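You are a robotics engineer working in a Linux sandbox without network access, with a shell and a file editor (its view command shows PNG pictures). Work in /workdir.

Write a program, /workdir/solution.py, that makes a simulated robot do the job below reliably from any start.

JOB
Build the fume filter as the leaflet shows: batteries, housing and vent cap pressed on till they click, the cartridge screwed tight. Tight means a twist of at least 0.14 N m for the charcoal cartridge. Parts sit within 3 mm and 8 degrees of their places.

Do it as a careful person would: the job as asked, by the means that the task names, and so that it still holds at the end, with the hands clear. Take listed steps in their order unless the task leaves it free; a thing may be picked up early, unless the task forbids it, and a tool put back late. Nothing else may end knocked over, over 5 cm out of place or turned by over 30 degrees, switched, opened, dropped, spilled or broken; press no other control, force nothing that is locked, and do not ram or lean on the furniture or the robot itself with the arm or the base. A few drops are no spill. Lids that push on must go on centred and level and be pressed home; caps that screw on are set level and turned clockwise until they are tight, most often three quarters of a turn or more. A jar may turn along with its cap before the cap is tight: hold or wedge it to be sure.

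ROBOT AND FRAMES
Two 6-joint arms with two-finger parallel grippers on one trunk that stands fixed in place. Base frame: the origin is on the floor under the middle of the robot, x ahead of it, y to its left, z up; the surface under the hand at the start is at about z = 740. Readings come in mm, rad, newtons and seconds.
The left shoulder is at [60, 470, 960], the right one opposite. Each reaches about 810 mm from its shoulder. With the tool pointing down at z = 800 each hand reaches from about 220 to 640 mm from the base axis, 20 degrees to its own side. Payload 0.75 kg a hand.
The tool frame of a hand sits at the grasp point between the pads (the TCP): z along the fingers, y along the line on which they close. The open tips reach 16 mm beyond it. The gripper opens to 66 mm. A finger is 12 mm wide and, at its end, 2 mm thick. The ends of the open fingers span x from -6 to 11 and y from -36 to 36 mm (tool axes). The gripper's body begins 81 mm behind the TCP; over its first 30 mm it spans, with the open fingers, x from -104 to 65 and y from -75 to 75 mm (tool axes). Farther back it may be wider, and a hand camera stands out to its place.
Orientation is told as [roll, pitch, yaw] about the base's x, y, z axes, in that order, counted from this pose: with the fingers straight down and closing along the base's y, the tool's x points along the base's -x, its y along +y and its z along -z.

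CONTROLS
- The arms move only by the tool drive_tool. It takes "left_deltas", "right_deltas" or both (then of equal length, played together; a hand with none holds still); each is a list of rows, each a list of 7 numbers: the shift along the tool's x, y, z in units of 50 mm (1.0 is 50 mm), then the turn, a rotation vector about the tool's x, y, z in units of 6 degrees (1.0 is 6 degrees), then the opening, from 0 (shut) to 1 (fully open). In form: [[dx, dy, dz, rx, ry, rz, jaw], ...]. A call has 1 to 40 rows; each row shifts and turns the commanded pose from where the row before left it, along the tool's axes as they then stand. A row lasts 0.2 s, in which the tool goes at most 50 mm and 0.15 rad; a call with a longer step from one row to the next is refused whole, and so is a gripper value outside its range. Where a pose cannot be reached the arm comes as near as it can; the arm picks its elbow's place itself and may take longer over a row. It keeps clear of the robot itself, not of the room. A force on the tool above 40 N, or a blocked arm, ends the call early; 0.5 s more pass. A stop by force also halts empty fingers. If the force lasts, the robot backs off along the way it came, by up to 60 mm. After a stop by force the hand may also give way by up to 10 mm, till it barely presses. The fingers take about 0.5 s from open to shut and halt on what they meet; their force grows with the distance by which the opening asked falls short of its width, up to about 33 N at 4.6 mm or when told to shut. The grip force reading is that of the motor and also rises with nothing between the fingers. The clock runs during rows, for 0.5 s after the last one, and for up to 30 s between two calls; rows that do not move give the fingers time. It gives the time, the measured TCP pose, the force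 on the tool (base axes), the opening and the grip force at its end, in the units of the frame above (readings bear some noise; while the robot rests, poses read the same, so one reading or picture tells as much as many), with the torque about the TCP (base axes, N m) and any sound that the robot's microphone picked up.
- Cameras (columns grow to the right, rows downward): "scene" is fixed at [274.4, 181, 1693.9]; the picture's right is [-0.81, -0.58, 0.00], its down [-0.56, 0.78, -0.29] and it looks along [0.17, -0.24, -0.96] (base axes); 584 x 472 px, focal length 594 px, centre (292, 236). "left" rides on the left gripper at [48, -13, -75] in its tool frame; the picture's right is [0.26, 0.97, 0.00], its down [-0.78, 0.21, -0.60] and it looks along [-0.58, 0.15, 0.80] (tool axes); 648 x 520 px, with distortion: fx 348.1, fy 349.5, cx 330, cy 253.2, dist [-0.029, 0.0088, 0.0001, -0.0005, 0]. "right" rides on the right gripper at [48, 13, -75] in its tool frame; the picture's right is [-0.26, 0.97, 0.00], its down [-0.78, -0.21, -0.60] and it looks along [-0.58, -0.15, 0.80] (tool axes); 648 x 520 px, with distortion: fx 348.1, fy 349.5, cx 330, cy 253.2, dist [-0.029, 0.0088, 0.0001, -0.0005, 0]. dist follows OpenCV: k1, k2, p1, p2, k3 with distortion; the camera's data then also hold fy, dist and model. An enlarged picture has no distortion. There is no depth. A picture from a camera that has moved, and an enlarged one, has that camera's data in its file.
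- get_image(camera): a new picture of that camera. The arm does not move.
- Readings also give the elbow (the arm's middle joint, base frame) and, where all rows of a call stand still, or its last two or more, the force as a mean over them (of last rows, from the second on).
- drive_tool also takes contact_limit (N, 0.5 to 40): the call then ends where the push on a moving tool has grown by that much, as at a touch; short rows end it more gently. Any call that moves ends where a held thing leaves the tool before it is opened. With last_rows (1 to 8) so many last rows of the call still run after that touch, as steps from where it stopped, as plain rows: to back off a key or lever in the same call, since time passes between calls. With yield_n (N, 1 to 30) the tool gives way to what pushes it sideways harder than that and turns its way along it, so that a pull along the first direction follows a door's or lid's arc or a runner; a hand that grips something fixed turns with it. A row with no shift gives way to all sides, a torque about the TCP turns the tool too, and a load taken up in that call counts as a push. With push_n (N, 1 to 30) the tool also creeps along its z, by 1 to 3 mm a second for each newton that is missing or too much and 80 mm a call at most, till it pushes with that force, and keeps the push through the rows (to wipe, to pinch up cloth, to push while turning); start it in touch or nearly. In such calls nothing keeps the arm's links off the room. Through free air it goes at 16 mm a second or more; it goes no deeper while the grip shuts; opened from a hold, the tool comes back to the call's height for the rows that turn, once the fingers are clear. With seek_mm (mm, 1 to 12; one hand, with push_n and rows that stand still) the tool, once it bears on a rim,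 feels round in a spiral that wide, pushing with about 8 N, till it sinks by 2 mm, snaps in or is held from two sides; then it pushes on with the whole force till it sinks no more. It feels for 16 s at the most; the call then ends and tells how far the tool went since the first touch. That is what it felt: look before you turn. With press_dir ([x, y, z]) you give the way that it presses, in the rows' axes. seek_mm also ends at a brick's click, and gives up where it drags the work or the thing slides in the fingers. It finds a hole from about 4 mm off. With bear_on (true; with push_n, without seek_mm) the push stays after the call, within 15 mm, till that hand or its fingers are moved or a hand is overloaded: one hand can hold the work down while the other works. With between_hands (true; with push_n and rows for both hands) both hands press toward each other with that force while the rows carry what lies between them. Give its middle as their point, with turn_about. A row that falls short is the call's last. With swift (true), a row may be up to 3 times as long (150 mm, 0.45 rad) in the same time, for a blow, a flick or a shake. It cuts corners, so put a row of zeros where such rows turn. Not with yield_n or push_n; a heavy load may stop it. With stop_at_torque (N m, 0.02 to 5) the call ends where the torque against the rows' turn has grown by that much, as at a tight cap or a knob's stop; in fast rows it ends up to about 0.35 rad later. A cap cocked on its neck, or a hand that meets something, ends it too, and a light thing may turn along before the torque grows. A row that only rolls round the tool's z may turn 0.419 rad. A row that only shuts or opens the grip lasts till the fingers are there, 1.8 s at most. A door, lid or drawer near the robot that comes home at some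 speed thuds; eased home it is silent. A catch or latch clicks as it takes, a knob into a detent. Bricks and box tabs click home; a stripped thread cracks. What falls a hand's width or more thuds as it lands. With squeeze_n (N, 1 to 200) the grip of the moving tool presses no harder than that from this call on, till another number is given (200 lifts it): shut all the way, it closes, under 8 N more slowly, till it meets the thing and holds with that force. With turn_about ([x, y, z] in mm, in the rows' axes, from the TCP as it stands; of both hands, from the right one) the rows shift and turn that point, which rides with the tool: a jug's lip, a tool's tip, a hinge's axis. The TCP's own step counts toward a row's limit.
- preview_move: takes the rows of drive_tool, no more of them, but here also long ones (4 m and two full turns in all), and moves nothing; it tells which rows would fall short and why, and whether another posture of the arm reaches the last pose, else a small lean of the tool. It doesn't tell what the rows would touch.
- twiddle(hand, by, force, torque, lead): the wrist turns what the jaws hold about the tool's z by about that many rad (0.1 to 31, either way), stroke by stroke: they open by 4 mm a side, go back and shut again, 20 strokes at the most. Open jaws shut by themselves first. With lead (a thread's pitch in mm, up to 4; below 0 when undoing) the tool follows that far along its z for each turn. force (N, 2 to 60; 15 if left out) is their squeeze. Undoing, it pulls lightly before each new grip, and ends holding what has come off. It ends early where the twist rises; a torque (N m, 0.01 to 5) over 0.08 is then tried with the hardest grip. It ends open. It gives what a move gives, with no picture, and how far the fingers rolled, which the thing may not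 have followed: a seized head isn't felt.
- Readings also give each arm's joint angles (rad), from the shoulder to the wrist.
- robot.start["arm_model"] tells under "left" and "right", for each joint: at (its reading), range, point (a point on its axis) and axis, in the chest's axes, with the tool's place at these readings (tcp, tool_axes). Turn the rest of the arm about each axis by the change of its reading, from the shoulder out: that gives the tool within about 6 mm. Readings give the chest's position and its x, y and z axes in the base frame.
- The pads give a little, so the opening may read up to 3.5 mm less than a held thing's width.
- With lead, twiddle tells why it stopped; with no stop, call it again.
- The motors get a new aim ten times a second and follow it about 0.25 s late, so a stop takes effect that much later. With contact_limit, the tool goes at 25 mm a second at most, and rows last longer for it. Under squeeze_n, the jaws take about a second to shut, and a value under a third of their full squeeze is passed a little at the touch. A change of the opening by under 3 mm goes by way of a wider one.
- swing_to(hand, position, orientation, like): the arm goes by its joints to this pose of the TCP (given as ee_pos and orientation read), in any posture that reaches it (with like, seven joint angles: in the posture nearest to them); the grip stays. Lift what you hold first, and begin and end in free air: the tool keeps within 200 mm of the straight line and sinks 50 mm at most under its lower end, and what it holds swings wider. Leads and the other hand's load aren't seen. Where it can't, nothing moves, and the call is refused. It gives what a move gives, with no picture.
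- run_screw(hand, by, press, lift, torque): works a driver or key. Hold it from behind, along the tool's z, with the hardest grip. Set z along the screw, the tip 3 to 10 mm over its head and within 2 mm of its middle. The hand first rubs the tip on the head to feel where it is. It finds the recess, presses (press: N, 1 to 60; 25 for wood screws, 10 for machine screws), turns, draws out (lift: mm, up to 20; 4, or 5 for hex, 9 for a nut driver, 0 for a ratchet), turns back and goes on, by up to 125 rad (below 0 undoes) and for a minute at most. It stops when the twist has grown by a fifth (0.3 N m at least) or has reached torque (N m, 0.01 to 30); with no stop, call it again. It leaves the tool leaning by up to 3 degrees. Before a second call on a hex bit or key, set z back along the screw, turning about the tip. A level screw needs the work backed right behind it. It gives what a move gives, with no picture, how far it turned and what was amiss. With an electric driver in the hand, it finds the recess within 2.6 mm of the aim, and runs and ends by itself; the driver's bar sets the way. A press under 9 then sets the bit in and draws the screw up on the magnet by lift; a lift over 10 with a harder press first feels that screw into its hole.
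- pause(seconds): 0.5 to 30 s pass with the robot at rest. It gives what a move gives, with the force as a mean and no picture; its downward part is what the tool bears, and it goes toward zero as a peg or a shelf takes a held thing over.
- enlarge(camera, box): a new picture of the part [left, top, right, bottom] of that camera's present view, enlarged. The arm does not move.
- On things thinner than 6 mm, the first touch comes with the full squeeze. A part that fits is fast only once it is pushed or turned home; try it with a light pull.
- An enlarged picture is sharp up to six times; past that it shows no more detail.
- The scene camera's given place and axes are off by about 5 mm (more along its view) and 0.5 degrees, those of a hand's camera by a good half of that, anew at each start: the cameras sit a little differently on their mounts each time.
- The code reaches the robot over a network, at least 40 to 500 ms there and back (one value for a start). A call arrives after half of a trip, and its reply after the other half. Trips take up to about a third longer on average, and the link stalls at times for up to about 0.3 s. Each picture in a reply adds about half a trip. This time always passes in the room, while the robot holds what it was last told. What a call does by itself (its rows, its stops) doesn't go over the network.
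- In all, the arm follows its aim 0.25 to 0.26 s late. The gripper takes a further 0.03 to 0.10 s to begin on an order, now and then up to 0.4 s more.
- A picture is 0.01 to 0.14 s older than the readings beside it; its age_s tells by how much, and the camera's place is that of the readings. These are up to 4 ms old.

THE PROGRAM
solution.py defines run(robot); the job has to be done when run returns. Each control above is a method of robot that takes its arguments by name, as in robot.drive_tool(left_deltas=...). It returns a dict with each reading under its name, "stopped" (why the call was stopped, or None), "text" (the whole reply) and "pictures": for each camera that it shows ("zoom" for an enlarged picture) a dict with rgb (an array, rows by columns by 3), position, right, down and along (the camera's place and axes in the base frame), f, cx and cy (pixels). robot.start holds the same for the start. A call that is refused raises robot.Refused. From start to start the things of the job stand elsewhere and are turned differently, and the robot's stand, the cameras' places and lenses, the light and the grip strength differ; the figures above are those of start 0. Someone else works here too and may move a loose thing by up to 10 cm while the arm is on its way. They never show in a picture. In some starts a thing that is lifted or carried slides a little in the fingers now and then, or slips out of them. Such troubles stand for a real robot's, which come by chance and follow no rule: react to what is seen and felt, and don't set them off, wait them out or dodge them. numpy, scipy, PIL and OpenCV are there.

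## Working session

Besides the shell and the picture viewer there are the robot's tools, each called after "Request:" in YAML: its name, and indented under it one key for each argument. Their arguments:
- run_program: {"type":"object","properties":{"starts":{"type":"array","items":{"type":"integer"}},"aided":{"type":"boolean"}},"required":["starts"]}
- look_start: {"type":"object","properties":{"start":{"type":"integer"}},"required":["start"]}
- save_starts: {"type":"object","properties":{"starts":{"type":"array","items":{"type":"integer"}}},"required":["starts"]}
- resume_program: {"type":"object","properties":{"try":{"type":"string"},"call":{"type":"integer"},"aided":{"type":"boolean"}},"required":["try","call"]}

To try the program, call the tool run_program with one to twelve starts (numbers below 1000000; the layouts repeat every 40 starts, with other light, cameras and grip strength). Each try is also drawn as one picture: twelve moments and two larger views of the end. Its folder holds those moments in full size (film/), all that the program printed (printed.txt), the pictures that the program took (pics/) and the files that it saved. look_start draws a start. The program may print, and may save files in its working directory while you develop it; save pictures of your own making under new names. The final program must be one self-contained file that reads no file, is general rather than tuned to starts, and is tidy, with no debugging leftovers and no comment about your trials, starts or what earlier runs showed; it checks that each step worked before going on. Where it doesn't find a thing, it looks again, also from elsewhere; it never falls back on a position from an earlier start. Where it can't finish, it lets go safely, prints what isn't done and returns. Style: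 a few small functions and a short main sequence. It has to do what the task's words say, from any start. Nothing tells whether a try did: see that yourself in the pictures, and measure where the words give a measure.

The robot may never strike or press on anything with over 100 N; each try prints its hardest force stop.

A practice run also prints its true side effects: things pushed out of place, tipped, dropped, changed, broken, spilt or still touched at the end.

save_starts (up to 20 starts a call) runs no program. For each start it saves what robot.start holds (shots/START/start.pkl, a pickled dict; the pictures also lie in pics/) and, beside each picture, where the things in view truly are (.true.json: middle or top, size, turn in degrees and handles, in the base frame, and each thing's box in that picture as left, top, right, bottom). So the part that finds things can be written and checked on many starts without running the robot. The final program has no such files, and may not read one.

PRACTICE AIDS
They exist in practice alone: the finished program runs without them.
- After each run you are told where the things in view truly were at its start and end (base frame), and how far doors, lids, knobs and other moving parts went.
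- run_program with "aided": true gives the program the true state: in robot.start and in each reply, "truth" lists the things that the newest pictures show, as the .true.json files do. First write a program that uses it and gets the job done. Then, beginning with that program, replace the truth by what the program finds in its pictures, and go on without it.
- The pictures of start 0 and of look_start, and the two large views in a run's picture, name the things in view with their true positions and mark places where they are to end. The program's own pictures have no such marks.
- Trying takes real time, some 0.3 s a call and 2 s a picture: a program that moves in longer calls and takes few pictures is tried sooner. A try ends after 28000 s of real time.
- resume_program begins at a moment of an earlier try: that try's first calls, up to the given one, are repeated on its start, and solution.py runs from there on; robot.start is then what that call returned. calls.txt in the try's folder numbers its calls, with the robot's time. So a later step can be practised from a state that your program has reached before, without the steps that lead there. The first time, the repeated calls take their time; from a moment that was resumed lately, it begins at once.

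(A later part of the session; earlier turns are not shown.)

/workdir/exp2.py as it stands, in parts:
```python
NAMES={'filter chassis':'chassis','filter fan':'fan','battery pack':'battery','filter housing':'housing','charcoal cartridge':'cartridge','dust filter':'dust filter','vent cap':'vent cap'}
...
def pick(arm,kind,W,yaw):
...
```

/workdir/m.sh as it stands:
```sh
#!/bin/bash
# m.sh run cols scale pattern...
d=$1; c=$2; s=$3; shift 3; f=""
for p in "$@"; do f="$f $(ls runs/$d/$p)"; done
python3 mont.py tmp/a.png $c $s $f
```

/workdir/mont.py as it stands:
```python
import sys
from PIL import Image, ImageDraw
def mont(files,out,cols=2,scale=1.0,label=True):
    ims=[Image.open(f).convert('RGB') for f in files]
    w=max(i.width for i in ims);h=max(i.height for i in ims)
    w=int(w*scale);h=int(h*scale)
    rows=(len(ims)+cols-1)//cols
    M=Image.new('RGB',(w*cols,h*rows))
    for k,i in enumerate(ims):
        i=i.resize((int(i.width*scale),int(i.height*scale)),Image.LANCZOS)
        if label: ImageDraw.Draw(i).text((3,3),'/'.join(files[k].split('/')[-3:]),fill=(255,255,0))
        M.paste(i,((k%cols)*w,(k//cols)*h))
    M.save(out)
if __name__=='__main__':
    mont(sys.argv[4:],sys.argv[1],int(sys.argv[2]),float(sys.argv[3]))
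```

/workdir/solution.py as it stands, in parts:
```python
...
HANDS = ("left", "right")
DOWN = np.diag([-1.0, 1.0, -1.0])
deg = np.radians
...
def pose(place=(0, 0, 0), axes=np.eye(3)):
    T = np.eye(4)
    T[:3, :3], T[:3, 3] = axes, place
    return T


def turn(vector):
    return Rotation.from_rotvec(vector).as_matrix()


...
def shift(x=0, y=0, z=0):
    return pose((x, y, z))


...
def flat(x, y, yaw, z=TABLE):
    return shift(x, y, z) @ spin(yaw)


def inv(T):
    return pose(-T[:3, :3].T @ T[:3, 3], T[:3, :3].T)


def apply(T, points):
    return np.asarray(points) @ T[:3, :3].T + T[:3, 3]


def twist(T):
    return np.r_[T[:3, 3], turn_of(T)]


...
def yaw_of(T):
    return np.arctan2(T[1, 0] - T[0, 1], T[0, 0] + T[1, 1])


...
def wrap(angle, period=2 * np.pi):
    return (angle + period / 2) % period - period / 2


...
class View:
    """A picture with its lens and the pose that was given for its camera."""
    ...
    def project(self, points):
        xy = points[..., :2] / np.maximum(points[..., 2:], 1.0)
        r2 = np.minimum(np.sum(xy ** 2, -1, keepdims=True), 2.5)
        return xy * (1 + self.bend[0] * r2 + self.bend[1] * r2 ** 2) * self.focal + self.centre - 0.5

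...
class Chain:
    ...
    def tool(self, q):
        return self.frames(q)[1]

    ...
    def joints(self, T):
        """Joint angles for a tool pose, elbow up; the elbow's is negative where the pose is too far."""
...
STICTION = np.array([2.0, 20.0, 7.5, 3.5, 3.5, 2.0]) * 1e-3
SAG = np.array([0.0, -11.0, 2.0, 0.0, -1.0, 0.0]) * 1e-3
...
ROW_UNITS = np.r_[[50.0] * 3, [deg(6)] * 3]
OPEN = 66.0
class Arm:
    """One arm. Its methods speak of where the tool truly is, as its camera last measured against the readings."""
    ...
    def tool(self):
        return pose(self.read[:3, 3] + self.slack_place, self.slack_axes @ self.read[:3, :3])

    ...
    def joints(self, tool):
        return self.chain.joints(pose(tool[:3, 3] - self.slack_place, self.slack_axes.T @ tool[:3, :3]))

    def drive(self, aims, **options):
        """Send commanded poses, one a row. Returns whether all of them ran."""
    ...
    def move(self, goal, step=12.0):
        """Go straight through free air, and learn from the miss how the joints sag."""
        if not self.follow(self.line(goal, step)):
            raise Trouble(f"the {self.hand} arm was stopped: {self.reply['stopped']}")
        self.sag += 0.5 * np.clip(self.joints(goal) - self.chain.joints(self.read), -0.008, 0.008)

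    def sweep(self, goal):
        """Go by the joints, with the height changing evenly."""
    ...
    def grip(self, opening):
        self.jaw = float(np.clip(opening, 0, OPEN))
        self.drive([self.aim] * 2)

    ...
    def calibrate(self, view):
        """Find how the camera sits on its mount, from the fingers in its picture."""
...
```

View /workdir/tmp/a.png

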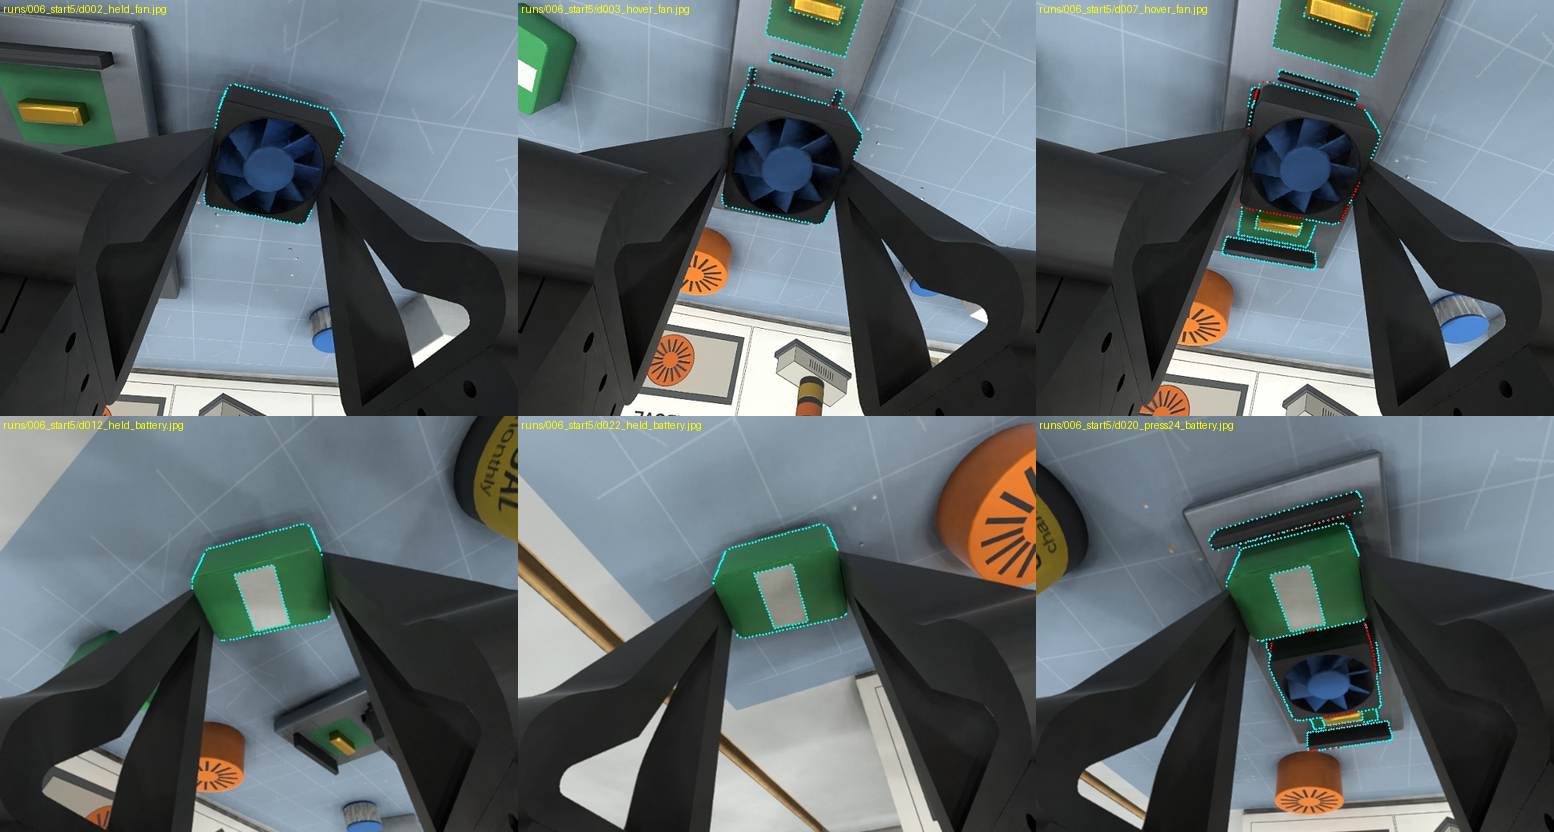

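```bash
cd /workdir
cat > exp3.py <<'EOF'
def run(robot):
    A={h:Arm(robot,h) for h in HANDS};rng=np.random.default_rng(1);D=[]
    A['right'].sweep(flat(250,-400,0,1000)@pose(axes=DOWN))
    a=A['left']
    for pi,(x,y) in enumerate(((420,30),(380,120),(330,200))):
        T0=flat(x,y,deg(-40),840)@pose(axes=DOWN);a.sweep(T0);q0=a.chain.joints(T0)
        for k in range(45):
            mode=k%3
            q=a.chain.joints(a.read);tgt=q0+rng.normal(0,.004,6)
            lead=STICTION*np.sign(tgt-q)*rng.uniform(.7,1.2,6);push=tgt+SAG+lead
            rest=tgt+SAG
            aims={0:[push,push,push,rest],1:[push,rest],2:[push+lead*.5,push-lead*1.9,push,rest]}[mode]
            a.drive([a.chain.tool(v) for v in aims])
            D.append((pi,mode,q,tgt,push,a.chain.joints(a.read),a.reply['clock']))
    pickle.dump(D,open('log.pkl','wb'))
EOF
cat src/{a_geom,b_parts,c_see,d_kin,e_arm,y_debug}.py exp3.py > solution.py
cat > an3.py <<'EOF'
import pickle,glob,numpy as np
from scipy.optimize import least_squares
np.set_printoptions(precision=1,suppress=True,linewidth=200)
for d in sorted(glob.glob('runs/*/log.pkl'))[-2:]:
    D=pickle.load(open(d,'rb'));print(d,D[-1][-1])
    for pi in range(3):
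        for mode in range(3):
            S=[x for x in D if x[0]==pi and x[1]==mode];q,t,p,e=(np.array([x[k] for x in S])*1e3 for k in (2,3,4,5))
            o=[]
            for j in range(6):
                up=t[:,j]>q[:,j];l=(p-e)[:,j];mv=np.abs(e-q)[:,j]>1.2
                f=lambda m:'%5.1f~%3.1f'%(l[m].mean(),l[m].std()) if m.sum()>1 else '    -    '
                o.append(f(up&mv)+' '+f(~up&mv))
            print(pi,mode,' |'.join(o),' err',np.sqrt(((e-t)**2).mean(0)))
EOF
```

```text
(no output)
```

Request:
run_program:
  starts: [5,1]

```text
start 5: the program ran to its end; ended at 242 s after 139 calls; force stops 0; side effects: none; picture: runs/007_start5/film.png
truly, at the start (base frame, mm): filter chassis middle [405.0, 26.0, 750.0], turned -177.0 degrees; filter fan middle [360.0, 108.0, 750.0], turned -7.0 degrees; dust filter middle [501.0, 174.0, 750.0], turned -68.0 degrees; battery pack middle [518.0, -98.0, 751.0], turned -9.0 degrees; battery pack middle [418.0, -103.0, 751.0], turned 68.0 degrees; filter housing middle [506.0, 289.0, 760.0], turned 76.0 degrees; charcoal cartridge middle [320.0, -78.0, 768.0], turned -65.0 degrees; vent cap middle [535.0, -8.0, 752.0], turned -1.0 degrees; locating cone middle [338.0, 387.0, 748.0], turned 90.0 degrees; locating cone middle [350.0, 441.0, 748.0], turned 90.0 degrees
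truly, at the end (base frame, mm): filter chassis middle [328.0, -2.0, 750.0], turned -177.0 degrees; filter fan middle [360.0, 108.0, 750.0], turned -7.0 degrees; dust filter middle [501.0, 174.0, 750.0], turned -68.0 degrees; battery pack middle [518.0, -98.0, 751.0], turned -9.0 degrees; battery pack middle [418.0, -103.0, 751.0], turned 68.0 degrees; filter housing middle [506.0, 289.0, 760.0], turned 76.0 degrees; charcoal cartridge middle [320.0, -78.0, 768.0], turned -65.0 degrees; vent cap middle [535.0, -8.0, 752.0], turned -1.0 degrees; locating cone middle [338.0, 387.0, 748.0], turned 90.0 degrees; locating cone middle [350.0, 441.0, 748.0], turned 90.0 degrees; printed tram middle [438.0, 475.0, 751.0], turned -98.0 degrees; locating cone middle [338.0, 495.0, 748.0], turned 90.0 degrees; parting bed middle [533.0, 455.0, 751.0], turned -87.0 degrees; scrap tray middle [496.0, -505.0, 753.0], turned 0.0 degrees; filter leaflet middle [710.0, 118.0, 873.0], turned -92.0 degrees

start 1: the program ran to its end; ended at 182 s after 139 calls; force stops 0; side effects: none; picture: runs/007_start1/film.png
truly, at the start (base frame, mm): filter chassis middle [426.0, 110.0, 750.0], turned -87.0 degrees; filter fan middle [297.0, 188.0, 750.0], turned -111.0 degrees; dust filter middle [594.0, 148.0, 750.0], turned -43.0 degrees; battery pack middle [439.0, -107.0, 751.0], turned -26.0 degrees; battery pack middle [518.0, -13.0, 751.0], turned -46.0 degrees; filter housing middle [536.0, 293.0, 760.0], turned -103.0 degrees; charcoal cartridge middle [296.0, 21.0, 768.0], turned -72.0 degrees; vent cap middle [526.0, -131.0, 752.0], turned 158.0 degrees; pouring gate middle [430.0, 403.0, 749.0], turned -70.0 degrees; locating cone middle [338.0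, 387.0, 748.0], turned 90.0 degrees; locating cone middle [350.0, 441.0, 748.0], turned 90.0 degrees; printed tram middle [438.0, 475.0, 751.0], turned -98.0 degrees; parting bed middle [533.0, 455.0, 751.0], turned -87.0 degrees; locating cone middle [338.0, 495.0, 748.0], turned 90.0 degrees; filter leaflet middle [751.0, 72.0, 873.0], turned -95.0 degrees
truly, at the end (base frame, mm): filter chassis middle [426.0, 110.0, 750.0], turned -87.0 degrees; filter fan middle [297.0, 188.0, 750.0], turned -111.0 degrees; dust filter middle [594.0, 148.0, 750.0], turned -43.0 degrees; battery pack middle [439.0, -107.0, 751.0], turned -26.0 degrees; battery pack middle [518.0, -13.0, 751.0], turned -46.0 degrees; filter housing middle [536.0, 293.0, 760.0], turned -103.0 degrees; charcoal cartridge middle [296.0, 21.0, 768.0], turned -72.0 degrees; vent cap middle [526.0, -131.0, 752.0], turned 158.0 degrees; locating cone middle [338.0, 387.0, 748.0], turned 90.0 degrees; pouring gate middle [430.0, 403.0, 749.0], turned -70.0 degrees; locating cone middle [350.0, 441.0, 748.0], turned 90.0 degrees; printed tram middle [438.0, 475.0, 751.0], turned -98.0 degrees; locating cone middle [338.0, 495.0, 748.0], turned 90.0 degrees; parting bed middle [533.0, 455.0, 751.0], turned -87.0 degrees; scrap tray middle [496.0, -505.0, 753.0], turned 0.0 degrees; filter leaflet middle [751.0, 72.0, 873.0], turned -95.0 degrees
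```

```bash
cd /workdir; python3 an3.py
```

```text
runs/007_start1/log.pkl 182.2
0 0   1.1~0.9  -2.1~1.1 |  8.2~2.1 -31.4~2.3 |  4.1~3.5  -5.2~4.3 | 11.0~1.6   5.6~0.7 |  3.7~4.0  -0.8~1.7 |  0.4~0.8  -2.5~1.9  err [1.1 2.8 5.2 8.1 3.8 1.7]
0 1   2.1~0.9  -3.7~0.6 | 11.1~3.3 -28.4~1.9 |  6.5~2.8  -6.5~5.0 | 11.2~1.5     -     |  2.2~4.2  -7.5~3.9 |  3.3~2.5  -3.1~1.2  err [1.7 4.4 4.4 8.  4.3 2.2]
0 2   3.3~0.3  -2.8~0.9 |    -     -34.8~5.6 |  7.8~1.8  -4.0~3.7 | 11.1~1.1     -     |  0.1~2.5  -2.5~3.1 |  1.5~2.8  -2.1~1.1  err [1.4 4.7 2.9 7.7 3.6 2. ]
1 0   3.1~1.0  -1.3~0.6 | 12.4~1.5     -     |  4.9~1.6  -8.6~1.2 |  9.7~1.4     -     |  4.3~2.3  -1.0~1.7 | -0.6~1.5  -4.1~2.0  err [1.3 3.2 3.5 6.3 3.2 2.9]
1 1   3.9~1.4     -     |    -     -36.3~2.0 |  6.5~1.1 -10.0~1.3 |  9.3~2.0   3.3~2.2 |  6.7~2.7  -0.8~2.2 |  3.2~2.0  -5.0~1.7  err [1.9 4.3 4.1 6.7 4.1 3.2]
1 2   3.3~0.7  -1.7~0.7 | 14.3~2.9 -29.3~1.4 |  7.0~1.3  -9.9~2.2 | 10.2~1.6     -     |  5.4~1.7  -0.5~1.7 | -0.2~1.3  -3.8~3.3  err [1.1 4.  4.3 7.3 3.5 2.9]
2 0   3.2~1.1  -0.5~0.7 | 13.3~1.4 -19.1~2.2 |  4.3~3.1  -7.2~2.2 |  6.8~1.8   3.9~2.2 |  3.6~1.6  -3.3~1.1 |  2.2~3.1  -1.6~2.2  err [1.6 4.9 4.1 5.1 1.8 2.8]
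2 1   4.1~0.6  -1.6~1.6 | 19.5~5.5 -28.6~0.7 | 11.2~1.6  -8.0~1.9 |  8.7~2.0   2.2~0.8 |  3.3~0.2  -4.2~3.0 |  0.0~2.7  -1.8~2.5  err [2.4 6.6 3.  5.7 2.4 3. ]
2 2   2.9~1.1  -1.8~0.8 | 15.4~3.2 -25.4~1.7 |  6.3~1.7  -9.4~2.6 |  7.6~1.8   1.4~0.8 |  3.8~2.0  -1.1~2.6 |  0.7~0.6  -2.2~2.0  err [1.3 5.6 4.  4.7 3.5 2. ]
runs/007_start5/log.pkl 241.4
0 0   2.7~1.7  -3.5~1.5 |  4.5~9.1 -32.3~2.4 | 13.3~12.1  -2.6~7.1 |  3.3~2.2  -1.2~1.2 |  0.2~2.3  -7.6~5.0 | -0.3~2.6   0.5~1.4  err [ 2.2  6.1 11.3  2.2  5.9  3.1]
0 1   1.8~0.8  -2.6~0.6 | 13.6~3.2 -40.0~4.8 | 15.7~7.3  -0.8~4.5 |  3.1~0.6  -3.5~2.9 | -5.3~4.4  -5.4~3.0 |  2.6~2.3  -2.4~1.3  err [2.  7.5 8.1 2.1 7.  2.4]
0 2   2.0~1.9  -2.1~0.8 |  4.5~1.7 -37.0~4.1 | 11.6~10.0   8.8~12.2 |  3.8~1.5  -1.5~1.3 | -1.0~0.8  -7.8~7.7 |  2.0~1.5  -2.4~1.5  err [ 1.9  7.4 12.5  1.9  7.9  1.8]
1 0   1.7~1.4  -1.7~1.9 | 10.5~3.9 -30.0~3.4 |  8.7~3.7  -3.8~1.6 |  2.5~1.6  -3.2~1.9 | -0.6~2.6  -6.9~1.5 |  3.4~2.5  -1.9~1.5  err [1.8 4.  3.4 2.  3.6 2.5]
1 1   3.0~1.1  -1.9~0.4 |    -     -33.3~2.3 |  8.0~2.4 -12.2~3.1 |  3.6~1.7  -5.6~1.8 |  5.8~2.2  -3.3~3.7 |  3.9~2.2  -0.3~2.0  err [1.6 3.8 4.5 2.3 3.7 2.5]
1 2   2.5~1.6  -2.9~1.8 | 12.4~3.4 -30.1~3.1 | 10.0~3.0  -8.0~5.7 |  2.3~1.8  -3.3~2.0 |  1.7~4.2  -3.6~2.0 |  2.7~2.0  -0.6~0.7  err [2.1 5.  5.3 1.9 3.4 2.2]
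2 0   1.3~1.6  -0.1~1.9 | 10.3~3.4 -22.2~2.1 |  9.6~3.0  -4.8~4.0 | -0.0~1.5  -5.8~3.3 |  2.6~2.4  -5.6~2.9 |  6.8~3.1  -0.6~3.6  err [2.3 4.3 3.3 3.4 2.4 5.7]
2 1   4.1~2.0  -0.9~1.7 |    -     -30.2~3.4 | 10.4~2.7  -5.5~1.9 |  1.8~2.3  -5.5~3.6 |  4.1~5.1  -4.3~2.2 |  5.8~3.5   2.0~4.4  err [2.4 6.4 2.6 3.2 4.2 5.4]
2 2   4.2~2.2  -2.3~2.8 | 13.6~3.8 -27.3~1.7 | 10.4~0.9  -7.0~3.4 | -0.1~1.0  -3.8~1.6 |  2.6~3.5  -4.5~2.9 |  6.6~3.6  -0.3~0.6  err [2.9 5.6 3.1 3.1 3.3 4.9]
```

```bash
cd /workdir
cat > exp4.py <<'EOF'
exec(open('/workdir/exp2.py').read().split('def run(robot)')[0])
def run(robot):
    A={h:Arm(robot,h) for h in HANDS};L=A['left'];R=A['right'];D=[]
    for h,a in A.items():
        a.calibrate(View(robot.start['pictures'][h]))
    R.sweep(flat(250,-400,0,1000)@pose(axes=DOWN))
    def rows(a,T):
        p=[a.aim]+[a.chain.tool(a.chain.joints(a.aim)+(a.chain.joints(T)-a.chain.joints(a.aim))*k/8) for k in range(1,9)]
        return [[*map(float,twist(inv(x)@y)/ROW_UNITS),1] for x,y in zip(p,p[1:])]
    for y in (0,200):
      for yaw in (0,-45,-90,-135,135,90,45):
        o=[]
        for x in (200,220,240,260,280,300,320):
            t=robot.preview_move(left_deltas=rows(L,flat(x,y,deg(yaw),762)@pose(axes=DOWN)))['text'];o.append('X' if 'short' in t else '.')
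        print(y,yaw,''.join(o))
    print(t)
    W={}
    for t in robot.start['truth']:
        if t['name'] in NAMES: W.setdefault(NAMES[t['name']],[]).append(flat(*t['centre'][:2],deg(t['yaw'])))
    def zoom(cam,P,half,tag):
        if cam=='scene': v=View(robot.start['pictures']['scene']);T=v.pose
        else: v=View(robot.start['pictures'][cam]);T=A[cam].tool@A[cam].mount
        c=apply(inv(T),P);u=v.project(c);w=half*v.focal[0]/c[2]
        u=np.clip(u,(w,w*.8),v.size-(w,w*.8))
        r=robot.enlarge(camera=cam,box=[int(x) for x in (u[0]-w,u[1]-w*.8,u[0]+w,u[1]+w*.8)]);cv2.imwrite(tag+'.jpg',r['pictures']['zoom']['rgb'][...,::-1]);D.append((tag,r['pictures']['zoom']))
    L.sweep(flat(400,120,0,900)@pose(axes=DOWN));zoom('scene',[420,120,980],160,'z_hand')
    L.sweep(flat(400,120,deg(90),900)@pose(axes=DOWN));zoom('scene',[400,120,980],160,'z_hand2')
    for kind,h,yaw in (('fan','left',0),('housing','left',np.pi),('dust filter','left',1.0),('battery','right',0),('cartridge','right',1.5),('vent cap','right',.3)):
        a=A[h];b=A['left' if h=='right' else 'right'];s=1 if h=='left' else -1
        b.sweep(flat(250,-400*s,0,1000)@pose(axes=DOWN))
        P=W[kind][0]
        if kind in('dust filter','cartridge','vent cap'): P=flat(*P[:2,3],0);yaw=-.7*s
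        else:
            yaw=min((k*np.pi for k in (0,1)),key=lambda y:abs(wrap(yaw_of(P)+y+.7*s)))
        try:
            H=pick(a,kind,P,yaw)
        except Trouble as e: print(kind,e);continue
        zoom(h,(a.tool@H@shift(z=10))[:3,3],40,'z_held_'+kind[:3])
        back=a.tool
        a.move(shift(z=110)@a.tool,25)
        # hold it sideways with its underside toward the other hand's camera
        T=pose((360,60*s,960),turn((-s*deg(100),0,0))@DOWN);T=pose((360,60*s,960),turn((0,0,s*deg(25)))@T[:3,:3])
        a.sweep(T)
        C=(T@H)[:3,3];d=-(T@H)[:3,2]
        yb=np.arctan2(-d[1],-d[0])+s*deg(15);Tb=flat(0,0,yb,0)@pose(axes=turn((0,-deg(15),0))@DOWN);al=(Tb@b.mount)[:3,2]
        Tb[:3,3]=C-al*210-(Tb@b.mount)[:3,3]
        b.sweep(Tb);zoom(b.hand,C,90 if kind=='housing' else 45,'z_under_'+kind[:3])
        b.sweep(flat(250,-400*s,0,1000)@pose(axes=DOWN))
        a.sweep(shift(z=110)@back);a.move(back,20);a.move(shift(z=-16)@back,5);a.grip(OPEN);a.move(shift(z=100)@back,20)
    pickle.dump(D,open('log.pkl','wb'))
EOF
cat src/{a_geom,b_parts,c_see,d_kin,e_arm,y_debug}.py exp4.py > solution.py; python3 -c "import solution"
```

```text
(no output)
```

Request:
run_program:
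  starts: [14]
  aided: true

```text
start 14: the program crashed; ended at 125 s after 124 calls; force stops 0; side effects: none; picture: runs/008_start14/film.png
truly, at the start (base frame, mm): filter chassis middle [382.0, 24.0, 750.0], turned -177.0 degrees; filter fan middle [541.0, -62.0, 750.0], turned -71.0 degrees; dust filter middle [370.0, 118.0, 750.0], turned -10.0 degrees; battery pack middle [412.0, -78.0, 751.0], turned 23.0 degrees; battery pack middle [286.0, -201.0, 751.0], turned 60.0 degrees; filter housing middle [477.0, 174.0, 760.0], turned 73.0 degrees; charcoal cartridge middle [516.0, -161.0, 768.0], turned -149.0 degrees; vent cap middle [370.0, -154.0, 752.0], turned 121.0 degrees; locating cone middle [338.0, 287.0, 748.0], turned 90.0 degrees; pouring gate middle [430.0, 303.0, 749.0], turned -70.0 degrees; locating cone middle [350.0, 341.0, 748.0], turned 90.0 degrees; printed tram middle [438.0, 375.0, 751.0], turned -98.0 degrees; locating cone middle [338.0, 395.0, 748.0], turned 90.0 degrees; parting bed middle [533.0, 355.0, 751.0], turned -87.0 degrees
truly, at the end (base frame, mm): filter chassis middle [382.0, 24.0, 750.0], turned -177.0 degrees; filter fan middle [541.0, -62.0, 750.0], turned -71.0 degrees; dust filter middle [370.0, 118.0, 750.0], turned -10.0 degrees; battery pack middle [412.0, -78.0, 751.0], turned 23.0 degrees; battery pack middle [286.0, -201.0, 751.0], turned 60.0 degrees; filter housing middle [477.0, 174.0, 760.0], turned 73.0 degrees; charcoal cartridge middle [597.0, -214.0, 768.0], turned -148.0 degrees; vent cap middle [370.0, -154.0, 752.0], turned 121.0 degrees; filter leaflet middle [753.0, -30.0, 873.0], turned -86.0 degrees; scrap tray middle [496.0, -605.0, 753.0], turned 0.0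 degrees
0 0 X......
0 -45 XX.....
0 -90 XX.....
0 -135 XX.....
0 135 XX.....
0 90 XX.....
0 45 XX.....
200 0 X......
200 -45 XX.....
200 -90 XX.....
200 -135 XX.....
200 135 XX....X
200 90 XX.....
200 45 XX.....
every row is in reach
fan the left arm does not reach there
      >> 81.4 left ['left hand out of reach, approached as far as the arm can: row 3 (row 3: joint 6 at its end (1 is at the shoulder); short by 9.0 mm and 0.122 rad)']
  pick housing 0.0 [-212.2 -72.3 -35.9 | 47.6 -28.7 -93.0] slack [ 0.  0. -0.] [ 0. -0.  0.]
  pick housing 0.0 [-240.3 -77.7 -47.2 | 47.5 -28.5 -92.6] slack [ 0.  0. -0.] [ 0. -0.  0.]
  pick housing 0.0 [-238.2 -81.4 -49.3 | 47.5 -28.2 -92.4] slack [ 0.  0. -0.] [ 0. -0.  0.]
  at [-268.6 -87.0 -65.0 | 47.7 -28.6 -92.3]
  width 0.0 19.5
      >> 124.2 left ['left hand out of reach, approached as far as the arm can: row 12 (row 12: joint 2 at its end (1 is at the shoulder); short by 16.0 mm and 0.087 rad)']
  held 0.0 [-0.0 0.0 0.0 | -0.0 0.0 0.0] [-123.1 -228.4 182.6 | -48.0 -29.0 -92.2] 0.0
Traceback (most recent call last):
  File "solution.py", line 547, in run
    a.move(shift(z=110)@a.tool,25)
    ~~~~~~^^^^^^^^^^^^^^^^^^^^^^^^
  File "solution.py", line 452, in move
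    if not self.follow(self.line(goal, step)):
           ~~~~~~~~~~~^^^^^^^^^^^^^^^^^^^^^^^
  File "solution.py", line 431, in follow
    raise Trouble(f"the {self.hand} arm does not reach there")
<run_path>.Trouble: the left arm does not reach there
```

```bash
cd /workdir && ls && wc -l src/* && cat src/a_geom.py src/b_parts.py
```

```text
an1.py
an3.py
dimfit.py
exp1.py
exp2.py
exp3.py
exp4.py
fingfit.py
kin0.py
lay.py
m.sh
mont.py
pics
runs
shots
solution.py
src
start0
tmp
  156 src/a_geom.py
   41 src/b_parts.py
  135 src/c_see.py
   43 src/d_kin.py
  111 src/e_arm.py
   21 src/y_debug.py
  507 total
"""Builds the fume filter: fan, batteries, housing, cartridge, dust filter and vent cap.

The scene camera maps the parts. Every grasp and every placement is then steered by the hand's
camera, which fits the outlines of known shapes. Lengths are in mm; poses are 4 x 4 matrices.
"""
import itertools

import cv2
import numpy as np
from scipy.spatial import ConvexHull
from scipy.spatial.transform import Rotation

TABLE = 740.0
HANDS = ("left", "right")
DOWN = np.diag([-1.0, 1.0, -1.0])
deg = np.radians


class Trouble(Exception):
    """A step did not go as it should."""


# ---------------------------------------------------------------- poses

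def pose(place=(0, 0, 0), axes=np.eye(3)):
    T = np.eye(4)
    T[:3, :3], T[:3, 3] = axes, place
    return T


def turn(vector):
    return Rotation.from_rotvec(vector).as_matrix()


def turn_of(axes):
    return Rotation.from_matrix(axes[:3, :3]).as_rotvec()


def shift(x=0, y=0, z=0):
    return pose((x, y, z))


def spin(angle):
    return pose(axes=turn((0, 0, angle)))


def flat(x, y, yaw, z=TABLE):
    return shift(x, y, z) @ spin(yaw)


def inv(T):
    return pose(-T[:3, :3].T @ T[:3, 3], T[:3, :3].T)


def apply(T, points):
    return np.asarray(points) @ T[:3, :3].T + T[:3, 3]


def twist(T):
    return np.r_[T[:3, 3], turn_of(T)]


def untwist(v):
    return pose(v[:3], turn(v[3:]))


def yaw_of(T):
    return np.arctan2(T[1, 0] - T[0, 1], T[0, 0] + T[1, 1])


def tilt_of(T):
    return np.arccos(np.clip(T[2, 2], -1, 1))


def wrap(angle, period=2 * np.pi):
    return (angle + period / 2) % period - period / 2


def norm(v):
    return np.linalg.norm(v, axis=-1)


def between(A, B, share):
    return pose(A[:3, 3] + share * (B[:3, 3] - A[:3, 3]), A[:3, :3] @ turn(share * turn_of(inv(A) @ B)))


# ---------------------------------------------------------------- shapes

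# What a piece has more of than its surroundings, as weights on log red, green and blue.
DARK, LIGHT = (-0.33, -0.33, -0.33), (0.6, 0.4, 0.0)
GREEN, BLUE, WARM, GOLD = (-0.9, 1.4, -0.5), (-1.0, 0.0, 1.0), (0.8, 0.0, -0.8), (0.9, -0.2, -0.5)
PALE, COOL, PLAIN = (0.6, -0.2, 0.3), (-0.7, -0.4, 0.4), (0.0, 0.0, 0.0)


class Piece:
    """A convex piece of a thing. Its outline is looked for by its tint; a solid one hides others."""

    def __init__(self, points, tint=PLAIN, solid=True):
        self.points, self.tint, self.solid = np.asarray(points, float), np.array(tint), solid
        hull = ConvexHull(self.points)
        self.planes = np.unique(hull.equations.round(5), axis=0)
        face = np.repeat(np.arange(len(hull.simplices)), 3)
        other = hull.neighbors.ravel()
        ends = np.stack([np.roll(hull.simplices, k, 1).ravel() for k in (1, 2)], 1)
        self.ends = ends[face < other]
        self.faces = hull.equations[face[face < other]], hull.equations[other[face < other]]

    def outline(self, eye, spacing):
        """Points along the outline as seen from the eye, each with the way that is outward."""
        front = [f[:, :3] @ eye + f[:, 3] > 0 for f in self.faces]
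        ends = self.ends[front[0] != front[1]]
        a, b = self.points[ends[:, 0]], self.points[ends[:, 1]]
        run = np.r_[0, np.cumsum(norm(b - a))]
        at = np.arange(spacing / 2, run[-1], spacing)
        k = np.searchsorted(run, at) - 1
        share = (at - run[k]) / (run[k + 1] - run[k])
        points = a[k] + share[:, None] * (b - a)[k]
        out = np.cross(points - eye, (b - a)[k])
        out *= (np.sign(np.sum(out * (points - self.points.mean(0)), 1)) / norm(out))[:, None]
        return points, out, (b - a)[k] / norm(b - a)[k, None], (ends[k], share)

    def hides(self, eye, points, margin):
        start = self.planes[:, :3] @ eye + self.planes[:, 3] - margin
        rate = (points - eye) @ self.planes[:, :3].T
        t = -start / np.where(np.abs(rate) < 1e-9, 1e-9, rate)
        enter = np.where(rate <= -1e-9, t, 0).max(1).clip(0)
        return enter < np.where(rate > -1e-9, t, 1).min(1).clip(None, 1)


def oblong(sx, sy, z, corner=0.0):
    arcs = [(0.0,)] * 4 if not corner else [deg(90 * k + np.array([0, 22.5, 45, 67.5, 90])) for k in range(4)]
    return [(i * (sx / 2 - corner) + corner * np.cos(a), j * (sy / 2 - corner) + corner * np.sin(a), z)
            for (i, j), arc in zip(((1, 1), (-1, 1), (-1, -1), (1, -1)), arcs) for a in arc]


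def ring(radius, z):
    return [(radius * np.cos(a), radius * np.sin(a), z) for a in deg(np.arange(0, 360, 10))]


def block(sx, sy, z0, z1, tint=PLAIN, at=np.eye(4), bevel=0.0, corner=0.0):
    points = oblong(sx, sy, z0, corner) + oblong(sx, sy, z1 - bevel, corner)
    if bevel:
        points += oblong(sx - 2 * bevel, sy - 2 * bevel, z1, corner)
    return Piece(apply(at, points), tint)


def drum(radius, z0, z1, tint=PLAIN, bevel=0.0):
    return Piece(ring(radius, z0) + ring(radius, z1 - bevel) + (ring(radius - bevel, z1) if bevel else []), tint)


def patch(sx, sy, tint, at):
    return Piece(apply(at, oblong(sx, sy, 0) + oblong(sx, sy, 0.05)), tint, solid=False)


def disc(radius, z, tint):
    return Piece(ring(radius, z) + ring(radius, z + 0.05), tint, solid=False)


# ---------------------------------------------------------------- the parts, each with its origin under its middle

def chassis_shape():
    pieces = [block(152, 68, 0, 10, bevel=1)]
    for end in (spin(0), spin(np.pi)):
        pieces += [patch(30, 38, GREEN, end @ shift(45, 0, 10.1)),
                   block(6.8, 21.8, 10, 17, GOLD, end @ shift(45), bevel=1.3),
                   block(3.9, 49.1, 10, 20.7, DARK, end @ shift(64.7), bevel=1.6)]
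    return pieces + [block(2.85, 29.7, 10, 15.8, DARK, spin(k * np.pi / 2) @ shift(22), bevel=1) for k in range(4)]


def housing_shape():
    upright = pose(axes=turn((np.pi / 2, 0, 0)))
    grille = [patch(n, 1.95, DARK, shift(0, 4 * k, 39)) for k, n in zip(range(-2, 3), (18, 24, 25, 24, 18))]
    vents = [patch(1.95, 15, DARK, spin(a) @ shift(6 * k, -28, 15) @ upright) for k in range(-5, 6) for a in (0, np.pi)]
    return [block(140, 56, 0, 30.2, LIGHT), drum(16, 30, 38.9, bevel=1.2)] + grille + vents


def cap_shape():
    return [drum(25, 0, 25, WARM)] + [patch(13, 2, DARK, spin(k * np.pi / 8) @ shift(14.5, 0, 25)) for k in range(16)]


def finger_shape(opening):
    tip = [(x, y, 16.0) for x in (-1.42, 8.92) for y in (0.06, 0.66)]
    root = [(x, y, -30.0) for x in (-17.56, 17.61) for y in (4.44, 22.49)]
    knuckle = [(x, y, z) for x, z in ((-17.6, -29), (21, -27), (33, -44), (34, -80), (-36, -80)) for y in (4.4, 36)]
    return [Piece((np.array(points) + (0, opening / 2, 0)) * (1, side, 1), tint)
            for points, tint in ((tip + root, DARK), (knuckle, PLAIN)) for side in (1, -1)]


SHAPES = {
    "chassis": chassis_shape(),
    "fan": [block(40, 40, 1, 20, DARK, corner=3.2)],
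    "battery": [block(26, 40, 0, 21.8, GREEN, bevel=0.65, corner=3.3), patch(22, 12, PALE, shift(z=21.8))],
    "housing": housing_shape(),
    "cartridge": [drum(25, 0, 50, DARK, 0.8), drum(21.2, 50, 56.5, DARK, 1), disc(25.05, 11.6, WARM), disc(25.05, 38.5, COOL)],
    "dust filter": [drum(17, 17.8, 20, BLUE, 0.5), drum(16.7, 3, 17.8), drum(17, 1, 3, BLUE)],
    "vent cap": cap_shape(),
}
```

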